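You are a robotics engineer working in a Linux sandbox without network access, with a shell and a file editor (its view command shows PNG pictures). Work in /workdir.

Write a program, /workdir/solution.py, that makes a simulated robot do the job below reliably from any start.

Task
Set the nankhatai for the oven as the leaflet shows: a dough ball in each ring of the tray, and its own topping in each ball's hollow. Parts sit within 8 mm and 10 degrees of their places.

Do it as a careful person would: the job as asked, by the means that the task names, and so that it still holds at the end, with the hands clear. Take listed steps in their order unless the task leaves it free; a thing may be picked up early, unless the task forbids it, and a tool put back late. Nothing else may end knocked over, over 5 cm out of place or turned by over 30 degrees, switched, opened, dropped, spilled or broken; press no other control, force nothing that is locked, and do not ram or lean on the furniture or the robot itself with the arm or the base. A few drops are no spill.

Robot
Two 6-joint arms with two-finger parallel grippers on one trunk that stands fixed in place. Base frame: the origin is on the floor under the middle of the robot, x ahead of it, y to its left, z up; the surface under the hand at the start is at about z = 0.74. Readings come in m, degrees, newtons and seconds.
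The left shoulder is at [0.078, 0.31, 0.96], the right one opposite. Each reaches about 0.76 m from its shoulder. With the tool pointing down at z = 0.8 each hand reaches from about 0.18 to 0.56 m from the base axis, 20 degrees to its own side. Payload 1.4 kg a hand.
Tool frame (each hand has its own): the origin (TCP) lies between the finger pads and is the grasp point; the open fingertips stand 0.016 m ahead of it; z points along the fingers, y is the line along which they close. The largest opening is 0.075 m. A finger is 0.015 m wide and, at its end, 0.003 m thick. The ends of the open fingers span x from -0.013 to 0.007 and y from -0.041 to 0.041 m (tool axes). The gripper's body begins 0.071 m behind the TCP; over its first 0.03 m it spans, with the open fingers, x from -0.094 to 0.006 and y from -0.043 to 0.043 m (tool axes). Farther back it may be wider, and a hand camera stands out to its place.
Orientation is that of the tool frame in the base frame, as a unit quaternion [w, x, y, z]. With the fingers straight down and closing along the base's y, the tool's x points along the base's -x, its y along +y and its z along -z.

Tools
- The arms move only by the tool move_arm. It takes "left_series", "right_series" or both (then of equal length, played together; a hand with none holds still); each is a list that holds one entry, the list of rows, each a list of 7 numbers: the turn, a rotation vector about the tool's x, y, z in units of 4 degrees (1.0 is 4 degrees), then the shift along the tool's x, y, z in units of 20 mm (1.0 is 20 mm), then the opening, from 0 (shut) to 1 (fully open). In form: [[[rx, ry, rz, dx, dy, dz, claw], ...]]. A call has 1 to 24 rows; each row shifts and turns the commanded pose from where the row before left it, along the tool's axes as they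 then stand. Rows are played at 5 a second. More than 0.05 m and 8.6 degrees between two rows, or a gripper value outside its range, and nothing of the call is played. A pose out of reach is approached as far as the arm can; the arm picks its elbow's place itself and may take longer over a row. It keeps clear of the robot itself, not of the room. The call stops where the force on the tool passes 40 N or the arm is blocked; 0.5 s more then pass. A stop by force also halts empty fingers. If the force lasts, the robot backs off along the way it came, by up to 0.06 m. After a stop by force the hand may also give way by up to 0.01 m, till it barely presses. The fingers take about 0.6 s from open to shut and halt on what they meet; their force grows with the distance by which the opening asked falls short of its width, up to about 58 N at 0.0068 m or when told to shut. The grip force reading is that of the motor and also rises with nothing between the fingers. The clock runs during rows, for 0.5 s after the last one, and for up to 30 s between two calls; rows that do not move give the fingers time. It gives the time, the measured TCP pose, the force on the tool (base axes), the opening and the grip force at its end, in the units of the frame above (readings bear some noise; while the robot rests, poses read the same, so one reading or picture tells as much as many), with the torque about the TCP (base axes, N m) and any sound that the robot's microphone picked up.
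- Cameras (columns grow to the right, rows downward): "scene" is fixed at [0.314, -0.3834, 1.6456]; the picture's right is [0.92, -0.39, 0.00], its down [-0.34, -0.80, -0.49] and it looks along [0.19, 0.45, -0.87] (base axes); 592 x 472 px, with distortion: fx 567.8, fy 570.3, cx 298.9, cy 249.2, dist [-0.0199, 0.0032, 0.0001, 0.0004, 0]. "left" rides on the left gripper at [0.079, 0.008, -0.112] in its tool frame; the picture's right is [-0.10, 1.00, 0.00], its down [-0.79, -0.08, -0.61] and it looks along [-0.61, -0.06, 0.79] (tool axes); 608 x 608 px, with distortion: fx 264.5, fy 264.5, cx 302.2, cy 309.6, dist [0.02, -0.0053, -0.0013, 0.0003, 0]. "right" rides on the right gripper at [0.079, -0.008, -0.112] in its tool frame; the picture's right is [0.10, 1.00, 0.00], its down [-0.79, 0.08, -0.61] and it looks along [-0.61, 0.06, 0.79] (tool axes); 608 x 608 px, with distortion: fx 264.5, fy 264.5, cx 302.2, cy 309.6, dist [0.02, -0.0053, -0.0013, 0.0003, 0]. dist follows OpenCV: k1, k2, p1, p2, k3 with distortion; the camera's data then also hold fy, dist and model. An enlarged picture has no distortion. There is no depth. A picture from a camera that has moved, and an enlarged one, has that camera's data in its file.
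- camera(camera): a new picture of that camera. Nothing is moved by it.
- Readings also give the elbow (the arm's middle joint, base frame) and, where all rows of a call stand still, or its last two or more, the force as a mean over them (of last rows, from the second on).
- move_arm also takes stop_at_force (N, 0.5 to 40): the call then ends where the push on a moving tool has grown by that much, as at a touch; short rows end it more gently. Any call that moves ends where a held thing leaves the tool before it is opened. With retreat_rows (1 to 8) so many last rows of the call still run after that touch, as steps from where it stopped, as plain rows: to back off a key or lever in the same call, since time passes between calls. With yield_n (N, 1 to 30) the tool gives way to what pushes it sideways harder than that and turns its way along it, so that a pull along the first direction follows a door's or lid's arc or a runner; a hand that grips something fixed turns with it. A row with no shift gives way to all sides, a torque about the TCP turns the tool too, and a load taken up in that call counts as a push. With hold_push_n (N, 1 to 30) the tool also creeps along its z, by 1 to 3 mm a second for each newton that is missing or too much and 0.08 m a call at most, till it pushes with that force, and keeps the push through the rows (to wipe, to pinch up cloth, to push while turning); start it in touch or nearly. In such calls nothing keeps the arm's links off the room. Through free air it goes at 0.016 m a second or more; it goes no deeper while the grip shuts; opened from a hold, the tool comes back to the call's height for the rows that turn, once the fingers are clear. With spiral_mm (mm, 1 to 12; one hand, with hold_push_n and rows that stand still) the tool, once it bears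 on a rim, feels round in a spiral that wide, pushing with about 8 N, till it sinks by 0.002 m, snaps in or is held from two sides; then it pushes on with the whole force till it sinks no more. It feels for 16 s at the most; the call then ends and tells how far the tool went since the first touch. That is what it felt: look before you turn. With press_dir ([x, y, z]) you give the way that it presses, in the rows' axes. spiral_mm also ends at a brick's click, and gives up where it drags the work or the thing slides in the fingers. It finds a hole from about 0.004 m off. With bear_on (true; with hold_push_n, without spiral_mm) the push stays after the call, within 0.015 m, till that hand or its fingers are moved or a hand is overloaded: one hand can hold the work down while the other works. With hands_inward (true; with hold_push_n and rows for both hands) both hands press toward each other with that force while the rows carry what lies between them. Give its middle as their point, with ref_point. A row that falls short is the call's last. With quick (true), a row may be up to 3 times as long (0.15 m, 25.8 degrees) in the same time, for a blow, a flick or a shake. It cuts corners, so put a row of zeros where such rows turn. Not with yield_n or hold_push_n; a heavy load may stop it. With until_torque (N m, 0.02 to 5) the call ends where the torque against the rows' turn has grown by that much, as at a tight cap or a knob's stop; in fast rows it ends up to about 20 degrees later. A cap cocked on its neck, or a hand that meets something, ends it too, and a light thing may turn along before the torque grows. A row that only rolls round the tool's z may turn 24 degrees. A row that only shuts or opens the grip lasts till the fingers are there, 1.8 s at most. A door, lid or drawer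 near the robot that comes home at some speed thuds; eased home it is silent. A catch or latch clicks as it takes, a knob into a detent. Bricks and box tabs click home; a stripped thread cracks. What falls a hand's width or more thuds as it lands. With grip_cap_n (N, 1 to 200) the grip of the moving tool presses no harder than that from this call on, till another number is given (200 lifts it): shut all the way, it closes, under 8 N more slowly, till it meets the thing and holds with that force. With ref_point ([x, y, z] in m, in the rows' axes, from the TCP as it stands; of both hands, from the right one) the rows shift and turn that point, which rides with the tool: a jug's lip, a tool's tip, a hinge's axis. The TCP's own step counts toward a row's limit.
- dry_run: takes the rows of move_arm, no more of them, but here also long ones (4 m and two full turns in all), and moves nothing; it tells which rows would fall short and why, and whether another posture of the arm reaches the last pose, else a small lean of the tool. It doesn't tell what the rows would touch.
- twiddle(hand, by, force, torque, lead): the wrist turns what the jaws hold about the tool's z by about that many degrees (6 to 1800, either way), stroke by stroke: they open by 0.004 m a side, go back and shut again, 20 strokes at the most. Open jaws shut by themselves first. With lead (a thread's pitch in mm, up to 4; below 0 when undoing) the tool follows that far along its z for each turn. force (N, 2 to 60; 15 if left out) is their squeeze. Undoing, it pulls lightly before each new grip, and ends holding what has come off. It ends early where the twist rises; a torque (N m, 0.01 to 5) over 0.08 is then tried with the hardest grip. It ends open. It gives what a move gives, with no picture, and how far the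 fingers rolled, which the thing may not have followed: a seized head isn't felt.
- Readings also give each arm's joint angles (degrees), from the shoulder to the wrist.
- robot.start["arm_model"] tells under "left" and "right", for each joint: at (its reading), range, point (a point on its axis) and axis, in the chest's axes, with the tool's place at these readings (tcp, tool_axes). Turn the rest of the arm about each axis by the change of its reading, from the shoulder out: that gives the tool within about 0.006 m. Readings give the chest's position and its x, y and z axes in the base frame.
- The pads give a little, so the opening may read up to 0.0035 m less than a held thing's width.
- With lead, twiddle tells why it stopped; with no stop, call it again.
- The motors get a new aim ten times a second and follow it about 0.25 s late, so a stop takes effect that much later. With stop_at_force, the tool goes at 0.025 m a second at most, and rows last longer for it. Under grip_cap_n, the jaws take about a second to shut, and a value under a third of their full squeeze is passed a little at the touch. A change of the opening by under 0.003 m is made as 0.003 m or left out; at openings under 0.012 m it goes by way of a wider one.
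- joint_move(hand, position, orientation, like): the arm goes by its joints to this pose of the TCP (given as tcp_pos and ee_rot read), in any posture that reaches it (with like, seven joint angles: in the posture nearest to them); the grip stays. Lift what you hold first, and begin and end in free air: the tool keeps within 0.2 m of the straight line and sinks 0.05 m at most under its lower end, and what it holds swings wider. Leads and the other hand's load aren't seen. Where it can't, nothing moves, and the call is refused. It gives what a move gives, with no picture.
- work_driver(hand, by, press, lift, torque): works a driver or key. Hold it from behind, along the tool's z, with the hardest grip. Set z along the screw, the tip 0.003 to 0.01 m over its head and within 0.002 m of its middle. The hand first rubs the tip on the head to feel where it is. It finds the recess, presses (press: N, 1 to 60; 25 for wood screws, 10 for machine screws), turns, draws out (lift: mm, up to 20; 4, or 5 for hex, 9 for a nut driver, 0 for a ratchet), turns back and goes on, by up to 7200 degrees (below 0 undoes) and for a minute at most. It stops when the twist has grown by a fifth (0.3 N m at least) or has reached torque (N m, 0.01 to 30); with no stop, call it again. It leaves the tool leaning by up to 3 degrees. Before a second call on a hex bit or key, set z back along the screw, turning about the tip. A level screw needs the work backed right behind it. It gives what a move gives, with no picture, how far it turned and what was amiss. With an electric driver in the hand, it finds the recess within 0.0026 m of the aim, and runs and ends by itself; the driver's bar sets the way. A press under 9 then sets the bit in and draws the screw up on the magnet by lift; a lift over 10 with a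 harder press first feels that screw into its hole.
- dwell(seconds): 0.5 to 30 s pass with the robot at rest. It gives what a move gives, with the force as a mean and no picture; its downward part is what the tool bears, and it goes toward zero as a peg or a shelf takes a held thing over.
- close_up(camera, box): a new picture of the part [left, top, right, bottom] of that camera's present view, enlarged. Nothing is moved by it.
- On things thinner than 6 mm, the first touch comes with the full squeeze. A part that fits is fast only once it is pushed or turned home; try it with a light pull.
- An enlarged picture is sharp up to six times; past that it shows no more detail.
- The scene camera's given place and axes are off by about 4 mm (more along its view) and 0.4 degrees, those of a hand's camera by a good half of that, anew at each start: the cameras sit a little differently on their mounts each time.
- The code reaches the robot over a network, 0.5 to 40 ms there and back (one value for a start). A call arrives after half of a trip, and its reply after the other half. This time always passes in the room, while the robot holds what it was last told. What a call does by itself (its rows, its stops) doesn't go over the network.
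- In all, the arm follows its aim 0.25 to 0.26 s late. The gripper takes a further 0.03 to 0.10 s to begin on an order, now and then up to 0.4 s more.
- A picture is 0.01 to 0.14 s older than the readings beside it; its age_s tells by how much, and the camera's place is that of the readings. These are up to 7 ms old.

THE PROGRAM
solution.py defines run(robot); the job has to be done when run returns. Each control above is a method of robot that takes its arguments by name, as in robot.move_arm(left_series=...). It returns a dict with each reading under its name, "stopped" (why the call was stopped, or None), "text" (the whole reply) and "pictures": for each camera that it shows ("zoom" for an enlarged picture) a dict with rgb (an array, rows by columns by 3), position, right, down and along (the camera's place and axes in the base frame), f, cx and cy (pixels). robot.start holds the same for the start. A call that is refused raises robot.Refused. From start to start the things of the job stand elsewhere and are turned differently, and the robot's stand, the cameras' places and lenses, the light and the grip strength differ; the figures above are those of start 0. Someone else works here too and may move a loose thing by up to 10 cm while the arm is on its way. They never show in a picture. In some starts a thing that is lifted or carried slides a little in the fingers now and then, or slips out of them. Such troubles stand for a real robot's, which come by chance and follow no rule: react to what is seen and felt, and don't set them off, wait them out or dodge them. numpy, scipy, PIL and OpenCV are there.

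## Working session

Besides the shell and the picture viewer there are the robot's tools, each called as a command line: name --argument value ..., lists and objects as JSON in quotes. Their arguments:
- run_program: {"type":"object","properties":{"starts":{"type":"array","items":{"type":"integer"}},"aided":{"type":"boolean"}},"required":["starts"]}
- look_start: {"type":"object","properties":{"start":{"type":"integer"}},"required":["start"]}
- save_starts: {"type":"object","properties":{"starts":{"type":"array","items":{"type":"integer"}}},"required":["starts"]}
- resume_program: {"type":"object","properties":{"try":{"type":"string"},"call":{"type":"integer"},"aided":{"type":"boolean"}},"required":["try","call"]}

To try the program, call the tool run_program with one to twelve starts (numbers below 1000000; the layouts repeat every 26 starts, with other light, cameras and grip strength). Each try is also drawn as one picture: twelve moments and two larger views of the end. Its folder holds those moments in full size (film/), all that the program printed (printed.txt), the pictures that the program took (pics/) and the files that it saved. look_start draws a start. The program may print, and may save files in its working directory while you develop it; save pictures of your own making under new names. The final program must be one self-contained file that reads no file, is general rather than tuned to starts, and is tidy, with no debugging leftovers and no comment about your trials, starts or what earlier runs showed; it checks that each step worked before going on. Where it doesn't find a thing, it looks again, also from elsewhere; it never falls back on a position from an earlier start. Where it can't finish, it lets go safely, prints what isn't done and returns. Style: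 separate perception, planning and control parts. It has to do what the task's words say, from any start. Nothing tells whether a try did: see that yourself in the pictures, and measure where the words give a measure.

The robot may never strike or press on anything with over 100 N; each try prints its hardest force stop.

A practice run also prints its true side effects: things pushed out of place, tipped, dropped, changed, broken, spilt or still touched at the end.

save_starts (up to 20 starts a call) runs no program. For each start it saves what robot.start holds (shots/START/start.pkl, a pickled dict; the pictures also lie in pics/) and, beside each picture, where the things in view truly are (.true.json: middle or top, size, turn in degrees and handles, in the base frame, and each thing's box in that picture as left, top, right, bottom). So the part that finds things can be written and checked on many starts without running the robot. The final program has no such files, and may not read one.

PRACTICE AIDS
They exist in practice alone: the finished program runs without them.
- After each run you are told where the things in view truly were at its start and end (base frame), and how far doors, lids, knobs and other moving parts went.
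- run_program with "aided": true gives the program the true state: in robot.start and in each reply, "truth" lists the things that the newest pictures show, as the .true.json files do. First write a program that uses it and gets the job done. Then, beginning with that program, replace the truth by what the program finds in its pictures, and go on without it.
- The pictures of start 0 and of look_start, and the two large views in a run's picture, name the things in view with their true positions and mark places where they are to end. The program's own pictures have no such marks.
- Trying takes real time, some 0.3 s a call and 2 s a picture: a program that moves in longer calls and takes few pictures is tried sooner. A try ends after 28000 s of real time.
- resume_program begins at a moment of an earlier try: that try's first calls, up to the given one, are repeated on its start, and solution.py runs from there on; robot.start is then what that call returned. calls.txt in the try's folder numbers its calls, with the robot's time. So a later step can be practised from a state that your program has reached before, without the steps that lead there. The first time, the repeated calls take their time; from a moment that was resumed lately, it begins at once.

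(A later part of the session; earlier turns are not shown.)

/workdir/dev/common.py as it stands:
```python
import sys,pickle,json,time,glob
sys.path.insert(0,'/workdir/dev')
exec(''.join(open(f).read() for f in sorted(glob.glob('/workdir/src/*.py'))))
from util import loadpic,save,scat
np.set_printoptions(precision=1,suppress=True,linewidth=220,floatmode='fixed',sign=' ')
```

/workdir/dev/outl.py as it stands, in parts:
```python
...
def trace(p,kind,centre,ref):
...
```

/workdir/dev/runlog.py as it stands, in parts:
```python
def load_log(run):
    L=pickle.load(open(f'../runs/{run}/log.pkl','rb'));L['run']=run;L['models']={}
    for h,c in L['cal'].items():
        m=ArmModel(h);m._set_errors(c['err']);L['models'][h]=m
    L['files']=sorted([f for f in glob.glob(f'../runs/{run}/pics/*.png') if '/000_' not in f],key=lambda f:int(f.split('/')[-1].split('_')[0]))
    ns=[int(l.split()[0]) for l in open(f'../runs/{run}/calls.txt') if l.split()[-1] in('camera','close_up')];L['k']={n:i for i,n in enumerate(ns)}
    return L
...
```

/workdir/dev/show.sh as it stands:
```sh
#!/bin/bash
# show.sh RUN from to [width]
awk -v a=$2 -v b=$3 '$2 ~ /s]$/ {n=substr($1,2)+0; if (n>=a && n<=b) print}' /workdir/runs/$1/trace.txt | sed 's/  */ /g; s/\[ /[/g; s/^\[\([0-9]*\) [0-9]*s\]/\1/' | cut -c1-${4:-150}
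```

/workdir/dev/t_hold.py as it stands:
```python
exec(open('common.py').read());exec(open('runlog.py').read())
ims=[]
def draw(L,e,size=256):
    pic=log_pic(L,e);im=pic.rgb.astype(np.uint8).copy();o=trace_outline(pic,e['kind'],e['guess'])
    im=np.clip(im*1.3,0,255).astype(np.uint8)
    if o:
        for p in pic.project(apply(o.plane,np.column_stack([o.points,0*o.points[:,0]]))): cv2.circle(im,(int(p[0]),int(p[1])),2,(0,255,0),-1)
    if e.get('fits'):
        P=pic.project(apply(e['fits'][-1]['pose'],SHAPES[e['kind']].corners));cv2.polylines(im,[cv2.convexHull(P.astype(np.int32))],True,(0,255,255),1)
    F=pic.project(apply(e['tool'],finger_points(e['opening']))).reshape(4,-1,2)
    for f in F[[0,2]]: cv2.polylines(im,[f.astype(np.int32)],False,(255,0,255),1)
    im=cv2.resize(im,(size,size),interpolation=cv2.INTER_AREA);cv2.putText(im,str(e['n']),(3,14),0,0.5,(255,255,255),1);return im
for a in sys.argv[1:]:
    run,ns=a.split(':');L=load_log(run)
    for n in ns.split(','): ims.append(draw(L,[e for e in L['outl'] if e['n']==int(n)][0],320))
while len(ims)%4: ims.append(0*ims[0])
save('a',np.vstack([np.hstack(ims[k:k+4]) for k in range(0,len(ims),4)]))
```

```bash
cd /workdir && sed -n 50,78p src/b_shapes.py; cat src/e_world.py
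```

```text
def nut_axes(lengthwise_risk):
    return [(axis, 8 * DEG, risk) for axis, risk in zip(np.eye(3), (lengthwise_risk, 0.0, 0.0))]


ALL_ROUND = [(axis, 4 * DEG, 0.0) for axis in heading(np.linspace(0, np.pi, 24, endpoint=False))]
ROUND_THE_WAIST = [(axis, 4 * DEG, 0.15) for axis in turn(0, DEG * np.array([22, 45, 68, 112, 135, 158])) @ UP]
BALL = Shape(turned_rings([(17, -8.5), (19.7, -6.7), (20.7, -2.65), (20.3, 2.35), (18.5, 6.4), (15.9, 8.5),
                           (12.5, 5.5)], 48), True, ALL_ROUND, 3.3 * MM, 0.035)
HOLLOW_FLOOR = 5.5 * MM * UP
CHERRY = Shape(turned_rings([(6.9, -7), (9, -3.95), (9, 1.05), (6.35, 5.55), (2.25, 7)], 24),
               True, ALL_ROUND + 4 * [(UP, 4 * DEG, 0.0)], 0.9 * MM)
# The cherry's two sharp edges: radius, height, and how steeply the faces on either side of it look up.
CHERRY_CREASES = [(6.9 * MM, -7 * MM, -90 * DEG, -35 * DEG), (6.35 * MM, 5.55 * MM, 30 * DEG, 71 * DEG)]
ALMOND = Shape(nut_rings((23.4, 13.85, 8.9), 0.28), False, nut_axes(0.15), 1.5 * MM)
PISTACHIO = Shape(nut_rings((20.2, 11.45, 10.0), 0.105), False, 4 * nut_axes(0.6) + ROUND_THE_WAIST, 1.3 * MM)
SHAPES = {"cardamom": BALL, "rose": BALL, "cocoa": BALL, "almond": ALMOND, "cherry": CHERRY, "pistachio": PISTACHIO}

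# Each material's colours, as a stretch of (log red/green, log green/blue) counted from the liner's.
TINTS = {"liner": [(-0.01, -0.02), (0.03, 0.04)], "wood": [(0.04, -0.02), (0.15, 0.18)],
         "grey": [(-0.14, -0.27), (-0.04, -0.11)], "blue": [(-0.47, -0.55), (-0.32, -0.47)],
         "cardamom": [(-0.10, 0.05), (0.03, 0.30)], "rose": [(0.17, -0.30), (0.36, -0.29)],
         "cocoa": [(0.13, -0.11), (0.30, 0.12)], "almond": [(0.29, 0.12), (0.39, 0.40)],
         "cherry": [(0.60, -0.20), (1.60, -0.33)], "pistachio": [(-0.17, 0.36), (-0.27, 0.75)]}
BROWNS = {"almond", "cocoa"}    # their colours overlap, so size tells them apart


def same_colour(name):
    return BROWNS if name in BROWNS else {name}


# ---- What is known of the table -----------------------------------------------------

class Terrain:
    """How high things stand over each place of the table."""

    def __init__(self, heights):
        self.heights = np.full(TABLE.shape, heights, np.float32)
        self._widened = {}

    def add(self, points):
        """Raises the terrain to a dense cloud of points."""
        np.maximum.at(self.heights, TABLE.cells(points), points[..., 2].astype(np.float32))
        self._widened = {}

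    def height(self, points, margin=0.0):
        """The greatest height within `margin` of each point."""
        if margin not in self._widened:
            self._widened[margin] = cv2.dilate(self.heights, disc(margin / TABLE.cell))
        return self._widened[margin][TABLE.cells(points)]

    def clearance(self, poses, points, margin=0.0):
        """How far each pose may sink before one of its points comes within `margin` of something."""
        placed = apply(poses, points)
        return (placed[..., 2] - self.height(placed, margin)).min(-1)

    def is_visible(self, part, eyes):
        """Whether nothing stands between a part and each of the eyes."""
        distances = part.shape.radius + MM * np.arange(5, 80, 3)
        rays = part.centre + unit(eyes - part.centre)[..., None, :] * distances[:, None]
        return (rays[..., 2] - self.height(rays, 6 * MM) > 3 * MM).all(-1)

    def meet(self, eye, point, above):
        """Where the ray from an eye through a point comes down to this height over the terrain."""
        ray = at_height(eye, point, np.arange(CLUTTER_Z, TABLE_Z, -0.5 * MM)[:, None])
        return ray[np.argmax(ray[:, 2] - self.height(ray) <= above)]


@dataclass(eq=False)
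class Part:
    kind: str
    pose: np.ndarray
    score: float = 1.0      # how clearly it showed
    exact: bool = False     # measured from close by; else only its place is known, to some millimetres
    tries: int = 0          # how often it has been the one to move
    failures: int = 0       # how often in a row its move has failed

    @property
    def shape(self):
        return SHAPES[self.kind]

    @property
    def centre(self):
        return self.pose[:3, 3]

    def surface(self):
        if self.exact:
            return apply(self.pose, self.shape.skin)
        bounds = np.array([self.shape.radius, self.shape.radius, 0.6 * self.shape.height]) + 2 * MM
        return self.centre + BALL.skin * bounds / BALL.skin.max(0)


class World:
    """The tray, the boards and the parts, as last seen."""

    def __init__(self):
        self.tray = self.boards = self.clutter = self.ground = None
        self.parts = []
        self.mirages = []       # what looked like a part from afar, but not from close by

    def arrange(self, tray, boards, clutter):
        self.tray, self.boards, self.clutter = tray, boards, clutter
        points, heights = TABLE.points(TABLE_Z), np.where(clutter, CLUTTER_Z, TABLE_Z)
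        plates = [(*board, BOARD_Z) for board in boards] + [(tray, TRAY_SIZE, RIM_Z), (tray, LINER_SIZE, LINER_Z)]
        for pose, size, z in plates:
            heights[inside_plate(pose, size, points) > 0] = z
        self.ground = Terrain(heights)
        self.parts = [part for part in self.parts if part.exact or not clutter[TABLE.cells(part.centre)]]

    def terrain(self, *without):
        doubtful = [mirage for mirage in self.mirages if mirage.shape is BALL]
        return self._terrain(part for part in self.parts + doubtful if part not in without)

    def support(self, shape):
        """What a part of this shape may rest on."""
        return self.ground if shape is BALL else self._terrain(part for part in self.parts if part.shape is BALL)

    def _terrain(self, parts):
        terrain = Terrain(self.ground.heights)
        for part in parts:
            terrain.add(part.surface())
        return terrain

    def observe(self, *views):
        """Forgets the parts that are gone from their places and takes in those that are new."""
        for view in views:
            for parts in (self.parts, self.mirages):
                parts[:] = [part for part in parts if not (
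                    view.lacks(part.kind, part.pose) and self.terrain(part).is_visible(part, view.eye))]
        seen = [(*candidate, view.eye) for view in views for candidate in spot_parts(view, self.tray)]
        for score, kind, point, eye in sorted(seen, key=lambda each: (SHAPES[each[1]] is not BALL, -each[0])):
            known = self.parts + [mirage for mirage in self.mirages if mirage.kind == kind]
            if not (self.clutter[TABLE.cells(point)] or any(self._explains(part, kind, eye, point) for part in known)):
                centre = self.support(SHAPES[kind]).meet(eye, point, SHAPES[kind].height / 2)
                self.parts.append(Part(kind, frame(position=centre), score))

    @staticmethod
    def _explains(part, kind, eye, point):
        """Whether what looked like a part of this kind along a ray is only this part, or its edge."""
        off = length(np.cross(part.centre - eye, unit(point - eye)))
        if part.shape is BALL and SHAPES[kind] is not BALL:
            return off < BALL.radius + 2 * MM and (kind in same_colour(part.kind) or off > 11 * MM)
        return off < part.shape.radius + 2 * MM and (part.shape is BALL or SHAPES[kind] is not BALL)

    def trim(self, outline, part):
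        """A part's outline without what is hidden or merges with the shadow under it; None if little is left."""
        terrain = self._terrain(other for other in self.parts if other.exact and other is not part)
        centre = outline.plane[:3, 3]
        beside = apply(outline.plane, np.pad(outline.points + 1.5 * MM * outline.normals, ((0, 0), (0, 1))))
        rays = beside[:, None] + unit(outline.eye - beside)[:, None] * MM * np.arange(0, 40, 2)[:, None]
        foot = centre[2] - part.shape.height / 2
        keep = (terrain.height(rays) < np.maximum(rays[..., 2], foot + 3 * MM)).all(1)
        if foot < terrain.height(centre) + 6 * MM:
            keep &= outline.normals @ outline.plane[2, :2] > -0.55
        return replace(outline, points=outline.points[keep], normals=outline.normals[keep]) if keep.sum() > 25 else None

    def floats(self, part, pose):
        """Whether a part at this pose would hang far above everything known."""
        return self.terrain(part).clearance(pose, part.shape.dots, 5 * MM) > 12 * MM

    def blends_in(self, kind, centre, eye):
        """Whether a part at this place shows from an eye in front of another of its colour."""
        def cone(shape, point):
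            return unit(point - eye), shape.radius / length(point - eye)

        way, spread = cone(SHAPES[kind], centre)
        others = (cone(part.shape, part.centre) for part in self.parts if part.kind in same_colour(kind))
        return any(length(way - other_way) < spread + other_spread for other_way, other_spread in others)

    def record(self, part, pose, eye):
        """Takes in a part's measured pose, moved along the ray from an eye until it rests; level if it lies flat."""
        support, ray = self.support(part.shape), unit(pose[:3, 3] - eye)
        level = frame(turn(2, bearing(pose[:3, 0])), pose[:3, 3])
        for choice in [level, pose] if tilt(pose) < 12 * DEG else [pose]:
            gap = support.clearance(choice, part.shape.dots)
            if abs(gap) < (1.5 if choice is level else 2.5) * MM:
                pose = shifted(choice, gap * ray / max(-ray[2], 0.5) * [1, 1, 0] - gap * UP)
                break
        part.pose, part.exact = pose, True
        self.parts = [other for other in self.parts
                      if other is not part and length(other.centre - part.centre) > 7 * MM] + [part]

    def ball_in(self, ring):
        """The measured ball that lies in a ring of the tray, or None."""
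        centre = apply(self.tray, RINGS[ring])
        return next((part for part in self.parts
                     if part.shape is BALL and part.exact and length((part.centre - centre)[:2]) < 12 * MM), None)

    def places(self, kind):
        """The final poses of the parts of a kind, by ring; toppings have none until their balls are there."""
        shape, places = SHAPES[kind], {}
        for ring in 3 * ROWS[kind] + np.arange(3):
            ball = self.ball_in(ring)
            if shape is BALL or (ball and ROWS[ball.kind] == ROWS[kind]):
                floor = apply(self.tray, RINGS[ring]) if shape is BALL else apply(ball.pose, HOLLOW_FLOOR)
                places[ring] = frame(self.tray[:3, :3], floor + shape.height / 2 * UP)
        return places

    def ring_of(self, part):
        """The ring in which a part sits as it should, well within the limits, or None."""
        most_shift = (0.55 if part.shape is BALL and not self.riders(part) else 0.8) * MOST_SHIFT
        for ring, place in self.places(part.kind).items():
            shifts = length(part.centre - place[:3, 3]), length((part.centre - apply(self.tray, RINGS[ring]))[:2])
            turned = lies_differently(part.shape, part.pose, place)
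            if part.exact and max(shifts) < most_shift and turned < 0.8 * MOST_TURN:
                return ring
        return None

    def open_places(self, kind):
        taken = {self.ring_of(part) for part in self.parts if part.kind == kind}
        return {ring: place for ring, place in self.places(kind).items() if ring not in taken}

    def carrier(self, part):
        """The ball in a ring of the tray on which a topping lies, or None."""
        return next((ball for ball in map(self.ball_in, range(len(RINGS))) if ball and part in self.riders(ball)), None)

    def riders(self, ball):
        """The toppings that lie on a ball."""
        return [part for part in self.parts if ball.shape is BALL and part.shape is not BALL
                and length((ball.centre - part.centre)[:2]) < 15 * MM and part.centre[2] > ball.centre[2]]

    def crowding(self, part, point, gap):
        """The loose parts that would be within a gap of this one if it lay at a point, nearest first."""
        lowest = point[2] - part.shape.height / 2 - 4 * MM
        gaps = {other: length((other.centre - point)[:2]) - other.shape.radius - part.shape.radius
                for other in self.parts if other is not part and other.centre[2] > lowest}
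        return [other for other in sorted(gaps, key=gaps.get) if gaps[other] < gap and self.ring_of(other) is None]

    def is_open(self, points, *without):
        """For places on the table or a board: whether the ground is level and bare all round them."""
        floor, spokes = self.ground.height(points), heading(np.arange(20) * np.pi / 10)
        around = points[:, None] + np.vstack([radius * spokes for radius in (0, 0.018, 0.034)])
        return ((self.terrain(*without).height(around, 12 * MM).max(1) < floor + MM)
                & (self.ground.height(around).min(1) > floor - MM)
                & (inside_plate(self.tray, TRAY_SIZE, points) < 0) & (floor < RIM_Z))

    def free_spots(self, *without):
        """Points in easy reach round which there is room to set a part down."""
        spots = np.column_stack(combinations(np.arange(0.3, 0.55, 0.03), np.arange(-0.33, 0.55, 0.03), [0.0]))
        spots[:, 2] = self.ground.height(spots)
        return spots[self.is_open(spots, *without)]
```

```bash
cd /workdir && dev/show.sh 032_start133 811 897 175 | sed 's/pistachio //; s/ calls 1//' | cut -c1-150; cd dev; python - <<'E'
exec(open('common.py').read());exec(open('runlog.py').read())
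L=load_log('032_start133')
print([(e['n'],e['held']) for e in L['outl'] if 800<e['n']<900])
E
```

```text
811 inspect [361.9 87.2 745.6] t97 yaw15 10,11 
811 PLAN left w20.2 gap6.0 y-75 p45 r-3 r0.84 -> ring None [360.0 390.0 745.9] t26 yaw-154 y117 p-26 r3 drop 3.6 risk 2.70 2.7s
813 remeasure [-1.9 0.0 -1.3] ok 
816 settle True calls 3 miss [1.0 -0.4 0.5] rot [-0.4 -0.1 0.1] elbow 136 F [-1.5, 0.5, 1.8]
817 opening 18.9 -> 19.8 1.0s grip 1.9
818 hold [0.3 -0.2 1.4] [0.6 -3.8 -0.9] ok w19.8/1.9N t97 
822 hold [0.1 -0.4 0.0] [0.0 -0.0 -0.0] ok w19.8/1.5N t43 
826 hold [-0.6 0.7 -7.8] [-1.5 -1.1 0.5] BAD,ok w19.8/1.3N t24 
829 settle True calls 3 miss [-0.6 -0.7 -0.6] rot [-0.5 0.2 0.0] elbow 127 F [-1.2, -1.2, 0.9]
830 opening 27.2 -> 26.6 1.0s grip 0.1
834 observe: gone ['pist(359,389,746)0.86'] new ['pist(353,398,745)0.86']
834 inspect [359.4 389.3 746.1] GONE 
845 inspect [354.0 398.6 745.6] t97 yaw-141 6,4,3,8 
845 PLAN left w20.2 gap9.0 y-51 p47 r2 r0.85 -> ring None [360.0 510.0 745.8] t24 yaw-0 y90 p-27 r3 drop 2.8 risk 2.65 2.2s
847 remeasure [-1.3 -0.1 -0.7] ok 
849 settle True calls 2 miss [0.0 -0.1 0.2] rot [0.1 0.3 0.1] elbow 134 F [-0.9, -1.6, 1.0]
850 opening 18.9 -> 19.5 1.0s grip 1.9
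851 hold [0.5 0.1 0.9] [3.4 -4.6 -1.5] ok w19.5/1.9N t97 
855 hold [1.8 -2.5 -6.6] [-0.0 -0.8 -1.1] BAD,ok w19.5/1.9N t40 
859 hold [-0.0 -0.0 -0.0] [-0.0 0.0 -0.1] ok w19.5/1.8N t24 
860 settle True miss [-0.1 -0.1 0.1] rot [-0.4 0.3 0.2] elbow 73 F [-2.9, -2.4, 1.8]
861 opening 27.2 -> 27.5 0.9s grip 0.0
869 inspect [357.3 502.7 745.6] t97 yaw-5 5,17 
869 PLAN left w20.2 gap9.0 y84 p49 r3 r0.88 -> ring None [480.0 420.0 753.6] t15 yaw-174 y-85 p-34 r2 drop 4.1 risk 2.76 2.2s
871 remeasure [1.9 -0.2 -0.1] ok 
874 settle True calls 3 miss [0.6 0.4 0.4] rot [-0.2 -0.5 0.0] elbow 132 F [-3.2, 0.1, 1.1]
875 opening 18.9 -> 19.5 0.9s grip 1.9
876 hold [0.0 0.0 -0.0] [-0.0 -1.7 0.5] ok w19.5/1.9N t97 
880 hold [-2.0 0.4 -7.6] [3.6 1.2 -0.2] BAD,ok w19.5/1.9N t30 
884 hold [0.0 0.0 -0.0] [0.1 0.0 0.1] ok w19.5/2.2N t17 
887 settle True calls 3 miss [0.2 0.1 0.4] rot [0.4 0.1 -0.3] elbow 91 F [-3.3, 0.6, 1.1]
888 opening 27.2 -> 27.5 0.7s grip 0.1
892 observe: gone ['pist(480,420,755)0.86'] new ['pist(481,411,753)0.87']
892 inspect [480.2 420.1 754.9] GONE 
897 inspect [478.8 409.4 753.6] t95 yaw-176 11 
897 PLAN left w20.2 gap6.0 y-88 p-35 r1 r0.99 -> ring 7 [480.5 120.0 763.0] t7 yaw-89 y0 p53 r0 drop 5.0 risk 1.61 2.1s
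897 FREEING None
[(806, False), (809, False), (811, False), (813, False), (818, True), (822, True), (826, True), (833, False), (836, False), (839, False), (841, False), (843, False), (845, False), (847, False), (851, True), (855, True), (859, True), (864, False), (867, False), (869, False), (871, False), (876, True), (880, True), (884, True), (891, False), (894, False), (897, False)]
```

```bash
cd /workdir/dev; python t_hold.py 032_start133:811,813,818,822,826,845,851,855,859,869,876,880
```

```text
(no output)
```

View /workdir/viz/a.png

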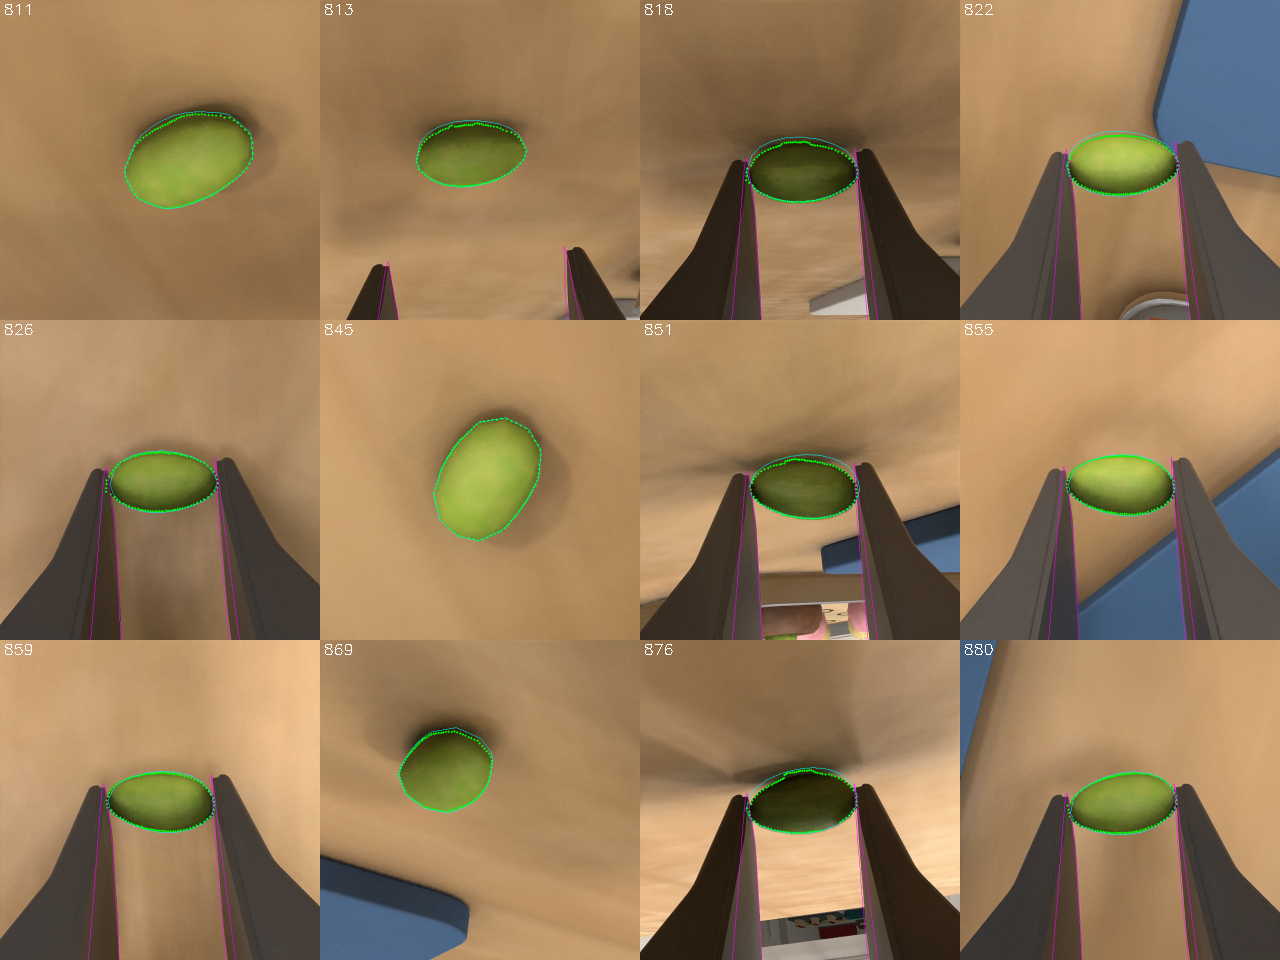

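```bash
cd /workdir && cat src/d_percept2.py; ls runs/032_start133 | head; head -3 runs/032_start133/calls.txt
```

```text
# ---- Colours ------------------------------------------------------------------------

def tint(colours):
    return -np.diff(np.log(colours + 4), axis=-1)


def tint_distances(colours, cast):
    """How far colours are from each material's."""
    u, v = np.moveaxis(tint(colours) - cast.astype(np.float32), -1, 0)
    distances = {}
    for name, ((u0, v0), (u1, v1)) in TINTS.items():
        du, dv = u1 - u0, v1 - v0
        share = np.clip(((u - u0) * du + (v - v0) * dv) / (du * du + dv * dv), 0, 1)
        distances[name] = np.hypot(u - u0 - share * du, v - v0 - share * dv)
    return distances


def likeness(distances, name):
    """From 0 to 1: over a half where a colour is nearer to this material's than to any other."""
    own, rival = distances[name], np.min([distances[other] for other in TINTS if other not in same_colour(name)], 0)
    return np.clip(0.5 + (rival - own) / (rival + own + 0.02), 0, 1)


# ---- The exact pose of a part -------------------------------------------------------

SPOKES = heading(np.linspace(0, 2 * np.pi, 90, endpoint=False))[:, :2]
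FINE_SPOKES = heading(np.linspace(0, 2 * np.pi, 240, endpoint=False))[:, :2]
PATCH_CELL = 0.1 * MM
MOST_MISFIT = 1.5        # of an outline that is a part's own, in units of its noise
FLAT_CREDIT, UPRIGHT_CREDIT = 6, 2      # of fits in which a part lies as most parts at rest do
STRAINS = np.array([np.diag([1.0, 0, 0]), np.diag([0, 1.0, 0]), [[0, 0.5, 0], [0.5, 0, 0], [0, 0, 0]]])


@dataclass
class Outline:
    """A part's outline in a plane through it that faces the camera."""

    plane: np.ndarray
    distance: float
    points: np.ndarray
    normals: np.ndarray
    patch: np.ndarray       # the picture in that plane

    @property
    def eye(self):
        return apply(self.plane, [0, 0, -self.distance])

    def offset(self, point):
        """How far a point is from the ray through the outline's middle."""
        return length(apply(inverse(self.plane), point)[:2])


def facing(eye, point):
    along = unit(point - eye)
    right = unit(np.cross(along, [0.001, 0, 1]))
    return frame(np.column_stack([right, np.cross(along, right), along]), point)


def best_loop(score, stiffness):
    """The smooth closed path with the best sum over an array of spokes by radii."""
    radii = np.arange(score.shape[1])
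    cost = stiffness * (radii[:, None] - radii) ** 2
    total, sources = np.zeros(len(radii)), []
    for spoke in range(-15, len(score) + 15):
        options = total[:, None] - cost
        sources.append(options.argmax(0))
        total = options[sources[-1], radii] + score[spoke % len(score)]
    path = [total.argmax()]
    for source in sources[:0:-1]:
        path.append(source[path[-1]])
    return np.array(path[::-1][15:-15])


def trace_outline(picture, kind, guess):
    """The outline of a part of this kind that shows near a guessed place, or None."""
    size = SHAPES[kind].radius
    cells = int((size + 5 * MM) / PATCH_CELL)
    square = PATCH_CELL * np.dstack([*np.meshgrid(*2 * [np.arange(-cells, cells + 1)]), np.zeros(2 * [2 * cells + 1])])
    plane, coarse = facing(picture.eye, guess), 1.3 * square[::5, ::5]
    colours = cv2.blur(picture.sample(apply(plane, coarse)), (2, 2))
    alike, middle = coarse[likeness(tint_distances(colours, picture.cast), kind) > 0.5], np.zeros(3)
    for _ in range(8):
        near = alike[length(alike - middle) < size + MM]
        if len(near) < 60:
            return None
        middle = near.mean(0)
    plane = facing(picture.eye, apply(plane, middle))
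    patch = picture.sample(apply(plane, square))

    radii = np.arange(0.2 * size, size + 4 * MM, 0.08 * MM)
    polar = (SPOKES[:, None] * radii[:, None] / PATCH_CELL + cells).astype(np.float32)
    colours = cv2.remap(cv2.GaussianBlur(patch, (0, 0), 1.2), polar, None, cv2.INTER_LINEAR)
    alike = np.cumsum(np.pad(likeness(tint_distances(colours, picture.cast), kind), ((0, 0), (15, 15)), "edge"), 1)
    ending = (2 * alike[:, 15:-15] - alike[:, :-30] - alike[:, 30:]) / 15
    colours = cv2.GaussianBlur(np.sqrt(cv2.remap(patch, polar, None, cv2.INTER_LINEAR) + 4), (0, 1), 1.2)
    edge = length(np.gradient(colours, axis=1))
    path = best_loop(ending + 0.8 * edge / (edge + 0.1), 0.12 * (0.08 * MM / (radii * 2 * np.pi / len(SPOKES))) ** 2)
    points = SPOKES * radii[path][:, None]
    normals = unit(np.roll(points, -3, 0) - np.roll(points, 3, 0))[:, ::-1] * [1, -1]
    clear = ending[np.arange(len(path)), path] > 0.3
    if clear.mean() < 0.45:
        return None
    return Outline(plane, length(plane[:3, 3] - picture.eye), points[clear], normals[clear], patch)


def trial_rotations(shape):
    """Rotations spread over all the ways in which a part can lie."""
    if not shape.is_round:
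        yaw, pitch, roll = combinations(np.arange(0, 360, 15), np.arange(-60, 61, 20), np.arange(0, 360, 30))
        return turn(2, DEG * yaw) @ turn(1, DEG * pitch) @ turn(0, DEG * roll)
    count = 1700 if shape is CHERRY else 200
    return turn(2, 2.39996 * np.arange(count)) @ turn(1, np.arccos(np.linspace(1, -1, count)))


def match_roughly(shape, outline, rotations):
    """How badly the part's outline matches under each rotation, and where its middle then shows."""
    points, normals = outline.points[::3], outline.normals[::3]
    reach = ((normals @ outline.plane[:3, :2].T @ rotations).astype(np.float32) @ shape.corners.T.astype(np.float32))
    gaps = (points * normals).sum(1) - reach.max(-1)
    middles = gaps @ np.linalg.pinv(normals).T
    return np.log1p(((gaps - middles @ normals.T) / (0.4 * MM)) ** 2).mean(1), middles


def match_cherry(outline, rotations, reach):
    """How well a cherry's rim and sharp edges show under each rotation, and where its middle then shows.

    Reflections hide its colour near the rim, so the traced outline only tells where to search, within `reach` cells.
    """
    middles = match_roughly(CHERRY, outline, rotations)[1]
    down, right = np.gradient(cv2.GaussianBlur(np.sqrt(outline.patch + 4), (0, 0), 1.3), axis=(0, 1))
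    edges = np.array([length(np.cos(angle) * right + np.sin(angle) * down) for angle in np.arange(8) * np.pi / 8])
    grain, side = np.median(edges), len(down)
    edges = np.array([cv2.dilate(np.maximum(edge - cv2.GaussianBlur(edge, (0, 0), 3), 0), disc(1)) for edge in edges])
    edges = (edges / (edges + 1.5 * grain + 0.005)).ravel()
    shifts = np.column_stack(combinations(*2 * [np.arange(-reach, reach + 1, 2)]))

    def strength(points, normals, weights):
        flat = (points[..., :2] + middles[:, None]) * outline.distance / (outline.distance + points[..., 2:])
        pixels = np.clip(np.rint(flat / PATCH_CELL).astype(int) + side // 2, reach, side - reach - 1)
        column, row = np.moveaxis(pixels, -1, 0)
        cells = (np.rint(bearing(normals) * 8 / np.pi).astype(int) % 8 * side + row) * side + column
        return np.einsum("rp,rps->rs", weights, edges[cells[..., None] + shifts @ [1, side]] - 0.27) / len(spokes)

    spokes = heading(np.linspace(0, 2 * np.pi, 24, endpoint=False))
    local = frame(outline.plane[:3, :3].T @ rotations)
    corners = apply(local, CHERRY.corners)
    rim = np.take_along_axis(corners, (corners @ spokes.T).argmax(1)[..., None], 1)
    score = strength(rim, spokes, np.ones(rim.shape[:2])) - 0.064 * ((shifts / reach) ** 2).sum(1)
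    for radius, height, *slopes in CHERRY_CREASES:
        away = np.max([apply(local, np.cos(slope) * spokes + np.sin(slope) * UP)[..., 2] for slope in slopes], 0)
        normals = np.cross(apply(local, np.cross(UP, spokes)), UP)
        score += 1.5 * strength(apply(local, radius * spokes + height * UP), normals, np.clip(-4 * away - 0.3, 0, 1))
    return score.max(1), middles + PATCH_CELL * shifts[score.argmax(1)]


def pose_doubt(shifts, turns, axes=np.eye(3)):
    """What a pose may be off by, one error to a column: spreads along and about some axes."""
    return np.kron(np.eye(2), axes) * np.r_[np.broadcast_to(shifts, 3), np.broadcast_to(turns, 3)]


def refine_pose(shape, outlines, pose, prior, doubt):
    """Fits a pose to outlines and a doubtful prior. Gives it, its cost and its misfit."""
    count, noise = len(outlines), 0.12 * MM
    # Fitted along with it: each outline's shift (the last one is trusted), each one's swelling, the part's strains.
    spreads = np.r_[[0.7 * MM] * (2 * count - 2), [0.03 * MM] * 2, [0.06 * MM] * count, [shape.softness] * len(STRAINS)]
    stiffness, slack = block_diag(np.linalg.inv(doubt @ doubt.T), np.diag(spreads ** -2)), 0 * spreads
    damping = stiffness + np.diag(np.r_[[0] * 3, [20] * 3, slack])
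    strained = shape.corners @ STRAINS
    for _ in range(12):
        slopes, gaps = [], []
        corners = shape.corners + np.tensordot(slack[3 * count:], strained, 1)
        for number, outline in enumerate(outlines):
            shift = slice(2 * number, 2 * number + 2)
            local = apply(inverse(outline.plane) @ pose, corners)
            flat = local[:, :2] * outline.distance / (outline.distance + local[:, 2:]) + slack[shift]
            reach = FINE_SPOKES @ flat.T
            beyond = outline.points @ FINE_SPOKES.T - reach.max(1)
            side = beyond.argmax(1)
            normals, corner = FINE_SPOKES[side], reach.argmax(1)[side]
            points = apply(outline.plane, np.column_stack([outline.points, local[corner, 2]]))
            pushes = np.column_stack([normals, -(normals * outline.points).sum(1) / outline.distance])
            pushes = pushes @ outline.plane[:3, :3].T
            own = np.zeros((len(side), len(slack)))
            own[:, shift], own[:, 2 * count + number] = normals, 1
            own[:, 3 * count:] = (strained[:, corner] * (pushes @ pose[:3, :3])).sum(-1).T
            slopes.append(np.hstack([pushes, np.cross(points - pose[:3, 3], pushes), own]))
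            gaps.append(beyond.max(1) - slack[2 * count + number])
        slopes, gaps = np.vstack(slopes), np.concatenate(gaps)
        weights, state = 0.5 / (noise ** 2 + gaps ** 2), np.r_[difference(prior, pose), slack]
        pull = slopes.T @ (weights * gaps) - stiffness @ state
        change = np.linalg.solve((slopes.T * weights) @ slopes + damping, pull)
        pose, slack = nudged(pose, change[:6]), slack + change[6:]
    cost = 0.5 * np.log1p((gaps / noise) ** 2).sum() + state @ stiffness @ state
    return pose, cost, np.percentile(abs(gaps), 60) / noise


def lies_differently(shape, poses, pose):
    """The angle by which poses of a part are turned from one pose; a round part's own turn does not count."""
    if shape.is_round:
        return np.arccos(np.clip(poses[..., :3, 2] @ pose[:3, 2], -1, 1))
    return length(rotation_between(pose, poses))


@dataclass
class Fit:
    pose: np.ndarray
    matches: bool       # the outlines are those of such a part
    lead: float         # by how much it beats the best fit that lies another way


def triangulate(outlines, middles, guess, doubt):
    """The point near a doubtful guess that shows at these middles of the outlines; the last one is trusted most."""
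    stiffness = np.linalg.inv(doubt @ doubt.T)[:3, :3]
    pull = stiffness @ guess[:3, 3]
    for outline, middle in zip(outlines, middles):
        point = apply(outline.plane, np.r_[middle, 0])
        along = unit(point - outline.eye)
        across = (np.eye(3) - np.outer(along, along)) / (0.1 * MM if outline is outlines[-1] else 0.7 * MM) ** 2
        stiffness, pull = stiffness + across, pull + across @ point
    return np.linalg.solve(stiffness, pull)


def fit_cherry(outlines, rotations, guess, doubt, reach=8):
    scores, middles = map(np.array, zip(*(match_cherry(outline, rotations, reach) for outline in outlines)))
    total = scores.sum(0)
    best = total.argmax()
    pose = frame(rotations[best], triangulate(outlines, middles[:, best], guess, doubt))
    others = total[lies_differently(CHERRY, rotations, pose) > 25 * DEG]
    return Fit(pose, scores[:, best].mean() > 0.15, 60 * (total[best] - others.max(initial=-np.inf)))


def fit_part(shape, outlines, guess):
    """The pose that explains a part's outlines best; it is near the guess, but may lie any way."""
    rotations, doubt = np.concatenate([trial_rotations(shape), guess[None, :3, :3]]), pose_doubt(8 * MM, 10.0)
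    if shape is CHERRY:
        return fit_cherry(outlines, rotations, guess, doubt)
    costs, middles = map(np.array, zip(*(match_roughly(shape, outline, rotations) for outline in outlines)))
    order = np.argsort(costs.sum(0))[:200]
    centre, starts = triangulate(outlines, middles[:, order[0]], guess, doubt), []
    for start in frame(rotations[order], centre):
        if len(starts) < 4 and (not starts or lies_differently(shape, np.array(starts), start).min() > 35 * DEG):
            starts.append(start)
    if not shape.is_round:
        rolls = turn(0, DEG * np.arange(0, 360, 30)) @ turn(2, [[0], [np.pi]])
        starts += list(starts[0] @ frame(rolls).reshape(-1, 4, 4))
    fits = [refine_pose(shape, outlines, start, start, doubt) for start in starts + [frame(guess[:3, :3], centre)]]
    best = min(fits, key=lambda fit: fit[1])[0]
    for yaw, roll in zip(*combinations([0] if shape.is_round else [0, np.pi], [0, np.pi])):
        flat = frame(turn(2, bearing(best[:3, 0]) + yaw) @ turn(0, roll), best[:3, 3])
        pose, cost, misfit = refine_pose(shape, outlines, flat, flat, pose_doubt(8 * MM, [0.3 * DEG, 0.3 * DEG, 10.0]))
        fits.append((pose, cost - FLAT_CREDIT, misfit))
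    fits = [(pose, cost - UPRIGHT_CREDIT * pose[2, 2], misfit) for pose, cost, misfit in fits]
    pose, cost, misfit = min(fits, key=lambda fit: fit[1])
    others = [fit[1] for fit in fits if lies_differently(shape, fit[0], pose) > 25 * DEG]
    return Fit(pose, misfit < MOST_MISFIT, min(others, default=np.inf) - cost)


def refit_part(shape, outline, expected, doubt):
    """The pose of a part that should lie as expected, by one outline; None if that does not match."""
    if shape is CHERRY:
        fit = fit_cherry([outline], expected[None, :3, :3], expected, doubt, 26)
        return fit.pose if fit.matches else None
    loosest = doubt[:, 3 + length(doubt[:, 3:].T).argmax()]
    fits = [refine_pose(shape, [outline], nudged(expected, step * loosest), expected, doubt) for step in (-1, 0, 1)]
    pose, _, misfit = min(fits, key=lambda fit: fit[1])
    return pose if misfit < MOST_MISFIT else None
calls.txt
film
film.png
log.pkl
pics
printed.txt
solution.py
trace.txt
1 2.9 s move_arm
2 5.6 s move_arm
3 5.6 s camera
```

```bash
cd /workdir/dev && cat t_rel.py; python t_rel.py pistachio 20 2>&1 | tail -120 | cut -c1-150
```

```text
import sys, re, glob
rows = []
for d in sorted(glob.glob('/workdir/runs/0[23]*_start*')):
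    try: L = open(d + '/trace.txt').read().split('\n')
    except Exception: continue
    for i, l in enumerate(L):
        m = re.search(r'PLAN (\w+) (\w+) w([\d.]+) gap([\d.]+) y(-?\d+) p(-?\d+) r(-?\d+).*ring None \[.*\] t(\d+) yaw\S+ y\S+ p(\S+) r(\S+) drop (\S+)', l)
        if not m or int(m[8]) < 25: continue
        if any('FREEING (' in x or 'TWIST' in x for x in L[i + 1:i + 3]): continue
        t0 = re.search(r'inspect \w+ \[[^\]]*\] t(\d+)', L[i - 1])
        held = None
        for x in L[i + 1:i + 40]:
            if 'PLAN' in x or 'FAILED' in x: break
            h = re.search(r' hold .* t(\d+) \|.*true t(\d+)', x)
            if h: held = h[1], h[2]
            s = re.search(r'inspect %s \[[^\]]*\] t(\d+)' % m[1], x)
            if s:
                rows.append((m[1][:4], float(m[3]) > 16, int(m[8]), 'from', t0 and t0[1], 'held', held, 'p', m[6], m[9], 'r', m[10], 'drop', m[11], '->', s[1], d[-11:], l.split()[0])); break
for r in sorted(rows, key=lambda r: r[:3]):
    if r[0] in sys.argv[1] and r[2] >= int(sys.argv[2]): print(*r)
pist False 49 from 75 held None p -33 9 r -27 drop 1.3 -> 90 32_start133 [1401
pist False 63 from 97 held ('65', '0') p 50 -30 r 27 drop 2.3 -> 160 /026_start3 [922
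pist False 64 from 98 held ('65', '0') p 48 -33 r -26 drop 2.1 -> 98 /023_start6 [1178
pist False 67 from 97 held ('69', '0') p 43 -33 r 23 drop 4.0 -> 98 /026_start7 [759
pist False 68 from 97 held ('68', '67') p 48 -36 r 22 drop 2.4 -> 125 026_start19 [660
pist False 70 from 100 held None p -23 49 r -18 drop 3.1 -> 126 32_start133 [1517
pist False 71 from 97 held ('74', '0') p 46 -38 r -15 drop 0.8 -> 122 030_start55 [947
pist False 72 from 126 held ('73', '71') p 51 -38 r 20 drop 2.8 -> 0 030_start53 [931
pist False 73 from 98 held ('73', '0') p 43 -29 r 19 drop 1.3 -> 76 /026_start7 [789
pist False 73 from 97 held None p -34 46 r -18 drop 2.5 -> 95 32_start133 [1172
pist False 74 from 95 held None p -35 43 r 16 drop 1.4 -> 88 32_start133 [1201
pist False 79 from 97 held None p -34 47 r -9 drop 1.5 -> 0 32_start137 [1027
pist False 81 from 149 held ('83', '88') p 48 -35 r 16 drop 1.3 -> 157 026_start19 [1214
pist False 83 from 153 held ('82', '90') p 50 -36 r 11 drop 1.0 -> 150 026_start19 [968
pist False 83 from 112 held None p 44 -26 r 16 drop 1.9 -> 67 32_start133 [1340
pist False 86 from 180 held ('88', '88') p 49 -45 r 2 drop 0.8 -> 0 026_start13 [553
pist False 86 from 180 held ('87', '87') p 48 -46 r 4 drop 0.8 -> 126 030_start53 [906
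pist False 86 from 180 held ('89', '0') p 48 -46 r 3 drop 0.8 -> 180 030_start55 [762
pist False 87 from 160 held ('88', '0') p 49 -41 r 5 drop 0.8 -> 97 /026_start3 [898
pist False 88 from 180 held ('90', '0') p 49 -42 r -3 drop 0.8 -> 180 030_start55 [792
pist False 89 from 180 held ('90', '0') p 50 -42 r 4 drop 2.4 -> 0 /023_start7 [815
pist False 89 from 180 held ('90', '0') p -43 48 r -13 drop 0.9 -> 97 030_start55 [928
pist False 89 from 180 held ('91', '90') p 50 -41 r 4 drop 0.8 -> 125 030_start65 [817
pist False 93 from 180 held ('93', '76') p 48 -39 r 11 drop 0.8 -> 0 /026_start7 [623
pist False 94 from 179 held ('96', '0') p 48 -39 r 15 drop 1.6 -> 180 /026_start3 [828
pist False 95 from 180 held ('96', '0') p 46 -39 r 8 drop 0.8 -> 160 030_start57 [830
pist False 95 from 180 held None p -36 49 r -13 drop 2.0 -> 0 32_start143 [717
pist False 96 from 180 held ('97', '0') p -39 45 r -2 drop 0.8 -> 180 030_start55 [901
pist False 96 from 180 held ('99', '0') p 50 -33 r 13 drop 0.8 -> 180 31_start108 [957
pist False 96 from 180 held None p -34 50 r -3 drop 0.8 -> 77 32_start137 [777
pist False 97 from 180 held ('97', '0') p -36 47 r -9 drop 0.8 -> 179 /026_start3 [851
pist False 97 from 179 held ('99', '97') p 43 -40 r 7 drop 0.8 -> 97 /026_start7 [735
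pist False 97 from 180 held ('99', '98') p 44 -39 r 10 drop 0.8 -> 127 030_start65 [626
pist False 97 from 180 held ('98', '0') p 47 -37 r 8 drop 0.8 -> 124 31_start108 [985
pist False 98 from 180 held ('102', '0') p 50 -32 r 10 drop 0.9 -> 0 31_start111 [703
pist False 99 from 180 held None p 48 -33 r 12 drop 2.9 -> 180 32_start137 [746
pist False 100 from 179 held ('100', '0') p -39 40 r -20 drop 1.9 -> 160 /026_start3 [876
pist False 100 from 180 held ('100', '0') p 43 -36 r 17 drop 2.1 -> 180 030_start55 [819
pist False 102 from 180 held None p 45 -33 r 9 drop 0.8 -> 180 32_start143 [697
pist False 105 from 180 held None p 45 -28 r 19 drop 0.8 -> 125 32_start143 [523
pist True 25 from 77 held None p -10 41 r -0 drop 1.2 -> 0 32_start128 [746
pist True 25 from 98 held None p -26 47 r 0 drop 2.2 -> 97 32_start133 [782
pist True 26 from 97 held None p 45 -26 r 3 drop 3.6 -> 97 32_start133 [811
pist True 26 from 100 held None p 45 -29 r 2 drop 3.4 -> 157 32_start133 [1006
pist True 27 from 99 held None p 46 -26 r 4 drop 2.7 -> 100 32_start133 [1253
pist True 27 from 100 held None p -28 46 r 2 drop 2.5 -> 90 32_start133 [1286
pist True 28 from 98 held ('30', '0') p 37 -35 r 6 drop 2.6 -> 0 31_start110 [718
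pist True 30 from 98 held ('32', '180') p 37 -31 r 4 drop 2.5 -> 0 026_start19 [715
pist True 31 from 113 held None p 50 -32 r 1 drop 2.8 -> 69 32_start133 [1053
pist True 32 from 117 held None p 50 -35 r 6 drop 3.7 -> 72 32_start143 [872
pist True 33 from 124 held ('34', '36') p 48 -43 r 2 drop 3.3 -> 98 026_start23 [976
pist True 33 from 98 held ('33', '33') p 26 -40 r 3 drop 2.2 -> 0 026_start23 [1005
pist True 34 from 118 held None p 50 -33 r 0 drop 3.2 -> 97 32_start133 [1142
pist True 47 from 125 held ('49', '180') p 41 -38 r 1 drop 1.6 -> 0 030_start65 [680
pist True 49 from 122 held ('49', '0') p -29 44 r 12 drop 4.1 -> 0 030_start55 [976
pist True 49 from 125 held ('50', '52') p 41 -34 r 1 drop 2.7 -> 0 030_start65 [846
pist True 49 from 125 held None p 40 -36 r 7 drop 4.7 -> 0 32_start143 [577
pist True 59 from 126 held ('63', '35') p 23 -44 r -0 drop 4.2 -> 76 030_start71 [1114
pist True 74 from 159 held ('83', '92') p 47 -38 r -8 drop 3.9 -> 168 026_start19 [1145
pist True 77 from 159 held ('78', '0') p 48 -34 r -3 drop 2.1 -> 78 31_start111 [833
pist True 79 from 168 held ('81', '90') p 49 -40 r 1 drop 2.7 -> 149 026_start19 [1181
pist True 84 from 124 held ('85', '0') p 11 -30 r -2 drop 2.4 -> 97 31_start108 [1013
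pist True 93 from 160 held ('95', '0') p 32 -35 r -5 drop 2.9 -> 98 030_start57 [855
pist True 99 from 180 held ('101', '101') p 43 -37 r 2 drop 3.0 -> 98 023_start18 [687
pist True 103 from 180 held ('105', '0') p 45 -32 r 0 drop 1.9 -> 96 31_start122 [654
pist True 103 from 180 held None p 47 -30 r 2 drop 3.1 -> 98 32_start135 [667
```

```bash
cd /workdir/dev && cat > t_rel2.py <<'E'
import sys, re, glob
rows = []
for d in sorted(glob.glob('/workdir/runs/0[23]*_start*')):
    try: L = open(d + '/trace.txt').read().split('\n')
    except Exception: continue
    if d[-12:].strip('/') < '026': continue
    for i, l in enumerate(L):
        m = re.search(r'PLAN (\w+) (\w+) w([\d.]+) gap([\d.]+) y(-?\d+) p(-?\d+) r(-?\d+).*ring (\w+) \[.*\] t(\d+) yaw\S+ y\S+ p(\S+) r(\S+) drop (\S+)', l)
        if not m or m[1] != sys.argv[1]: continue
        if any('FREEING (' in x or 'TWIST' in x for x in L[i + 1:i + 3]): continue
        t0 = re.search(r'inspect \w+ \[[^\]]*\] t(\d+)', L[i - 1])
        if not t0 or int(t0[1]) < 20 or int(m[9]) >= 25: continue
        dz = 0; res = None
        for x in L[i + 1:i + 40]:
            if 'PLAN' in x: break
            if 'LOST' in x: res = 'LOST'; break
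            if 'FAILED' in x: res = 'FAILED'; break
            h = re.search(r' hold \[([^\]]*)\]', x)
            if h: dz += float(h[1].split()[2])
            s = re.search(r'inspect %s \[[^\]]*\] t(\d+)' % m[1], x)
            if s: res = s[1]; break
        rows.append((float(m[3]) > 16, int(t0[1]), 'to', int(m[9]), 'ring', m[8], 'p', m[6], m[10], 'drop', m[12], 'dz %.1f' % dz, '->', res, d[-12:], l.split()[0]))
for r in sorted(rows, key=lambda r: r[:2]): print(*r)
E
python t_rel2.py pistachio
```

```text
False 20 to 2 ring 7 p -3 -5 drop 5.1 dz -0.2 -> 151 /026_start19 [1064
False 27 to 0 ring 7 p 32 33 drop 2.8 dz 0.0 -> 27 /026_start19 [1421
False 32 to 2 ring 6 p -26 -26 drop 3.3 dz -2.8 -> 0 s/026_start3 [987
False 41 to 3 ring 8 p -6 -2 drop 5.5 dz 0.0 -> LOST /026_start11 [854
False 42 to 0 ring None p 4 2 drop 7.3 dz -3.9 -> 159 031_start111 [810
False 42 to 2 ring 6 p 35 37 drop 4.9 dz 0.1 -> 0 031_start116 [606
False 43 to 4 ring 7 p 21 20 drop 5.2 dz 0.5 -> 0 s/026_start3 [719
False 43 to 1 ring 8 p 1 3 drop 5.6 dz -0.1 -> 77 /030_start65 [735
True 26 to 0 ring 7 p 33 7 drop 3.1 dz 0.0 -> 25 /026_start19 [1308
True 60 to 0 ring None p 39 -21 drop 2.6 dz 0.0 -> 79 032_start143 [1370
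True 61 to 0 ring None p 49 -11 drop 0.8 dz 0.0 -> FAILED 032_start143 [1230
True 61 to 0 ring 8 p -17 44 drop 3.5 dz 0.0 -> FAILED 032_start143 [1315
True 67 to 0 ring None p -14 53 drop 5.7 dz -0.2 -> 75 032_start133 [1374
True 69 to 0 ring None p -34 35 drop 4.3 dz -0.1 -> 96 032_start133 [1083
True 70 to 0 ring 8 p -27 43 drop 4.6 dz 0.0 -> FAILED 032_start143 [801
True 72 to 0 ring None p 48 -23 drop 1.9 dz 0.0 -> FAILED 032_start143 [903
True 75 to 24 ring None p -2 49 drop 1.8 dz -7.0 -> 163 s/023_start6 [1271
True 75 to 0 ring None p 46 -29 drop 2.6 dz 0.1 -> 117 032_start133 [1468
True 76 to 2 ring 8 p -28 47 drop 5.2 dz 0.0 -> 0 s/023_start7 [781
True 76 to 19 ring None p -11 45 drop 1.0 dz -0.1 -> 0 s/026_start7 [684
True 76 to 0 ring None p -30 46 drop 5.9 dz -0.1 -> 0 s/026_start7 [811
True 76 to 0 ring 8 p -24 52 drop 4.7 dz -0.2 -> LOST /030_start71 [1139
True 76 to 3 ring 8 p -19 54 drop 4.9 dz -0.1 -> 76 /030_start71 [1161
True 76 to 4 ring 8 p -24 48 drop 4.1 dz 0.0 -> 125 032_start137 [677
True 77 to 19 ring None p 18 -41 drop 1.5 dz 0.4 -> 0 /030_start53 [1089
True 77 to 0 ring None p -32 45 drop 6.3 dz -0.2 -> 0 /030_start71 [1337
True 77 to 4 ring 8 p -26 47 drop 3.9 dz 0.0 -> LOST 032_start137 [654
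True 77 to 21 ring None p 42 -13 drop 0.9 dz 0.3 -> 0 032_start137 [801
True 77 to 1 ring 8 p -32 45 drop 5.4 dz 0.0 -> FAILED 032_start143 [779
True 78 to 19 ring None p 39 -20 drop 2.3 dz -0.1 -> 0 /030_start73 [884
True 78 to 24 ring None p 38 -16 drop 1.0 dz 0.0 -> 0 031_start111 [856
True 79 to 0 ring None p 46 -33 drop 3.4 dz 0.0 -> FAILED 032_start143 [1401
True 88 to 21 ring None p 39 -28 drop 1.6 dz 0.0 -> 99 032_start133 [1226
True 90 to 23 ring None p -18 49 drop 2.3 dz -0.5 -> 75 032_start133 [1437
True 92 to 5 ring 7 p -34 53 drop 6.1 dz -0.1 -> LOST 032_start133 [927
True 94 to 23 ring None p 45 -26 drop 2.0 dz 0.0 -> FAILED 032_start143 [1199
True 95 to 7 ring 7 p -35 53 drop 5.0 dz -0.1 -> LOST 032_start133 [897
True 96 to 8 ring 7 p -36 52 drop 5.4 dz 0.0 -> FAILED s/023_start6 [729
True 96 to 21 ring None p 45 -31 drop 2.2 dz 0.9 -> 0 /030_start71 [1062
True 96 to 21 ring None p -26 49 drop 2.1 dz -0.3 -> 0 031_start122 [679
True 96 to 21 ring None p -25 51 drop 4.9 dz -0.4 -> 118 032_start133 [1109
True 97 to 19 ring None p 37 -40 drop 3.6 dz 0.3 -> 0 s/023_start7 [923
True 97 to 17 ring None p 47 -33 drop 2.7 dz -0.1 -> 0 031_start108 [1040
True 97 to 22 ring None p 48 -27 drop 2.4 dz 0.1 -> 0 032_start128 [849
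True 97 to 19 ring None p 51 -27 drop 2.5 dz -1.0 -> 98 032_start129 [829
True 97 to 24 ring None p 47 -27 drop 2.8 dz -5.7 -> 97 032_start133 [845
True 97 to 15 ring None p 49 -34 drop 4.1 dz -7.6 -> 95 032_start133 [869
True 97 to 22 ring None p -33 42 drop 3.4 dz -0.2 -> 100 032_start133 [978
True 98 to 21 ring None p -31 46 drop 2.6 dz -0.1 -> LOST s/023_start7 [901
True 98 to 20 ring None p 45 -33 drop 2.3 dz 0.9 -> 0 /030_start57 [877
True 98 to 20 ring None p -35 45 drop 4.2 dz -0.1 -> LOST 031_start111 [787
True 98 to 23 ring None p 42 -33 drop 1.9 dz 0.5 -> 0 032_start129 [855
True 98 to 20 ring None p -27 51 drop 5.2 dz 0.0 -> 0 032_start131 [830
True 98 to 16 ring None p 49 -33 drop 3.2 dz 0.7 -> 0 032_start135 [709
True 99 to 17 ring None p 47 -34 drop 1.9 dz 0.0 -> 0 s/026_start6 [696
True 100 to 21 ring None p 46 -33 drop 3.4 dz 0.0 -> FAILED 032_start143 [1246
True 101 to 20 ring None p 45 -35 drop 3.3 dz 0.7 -> 61 032_start143 [1288
```

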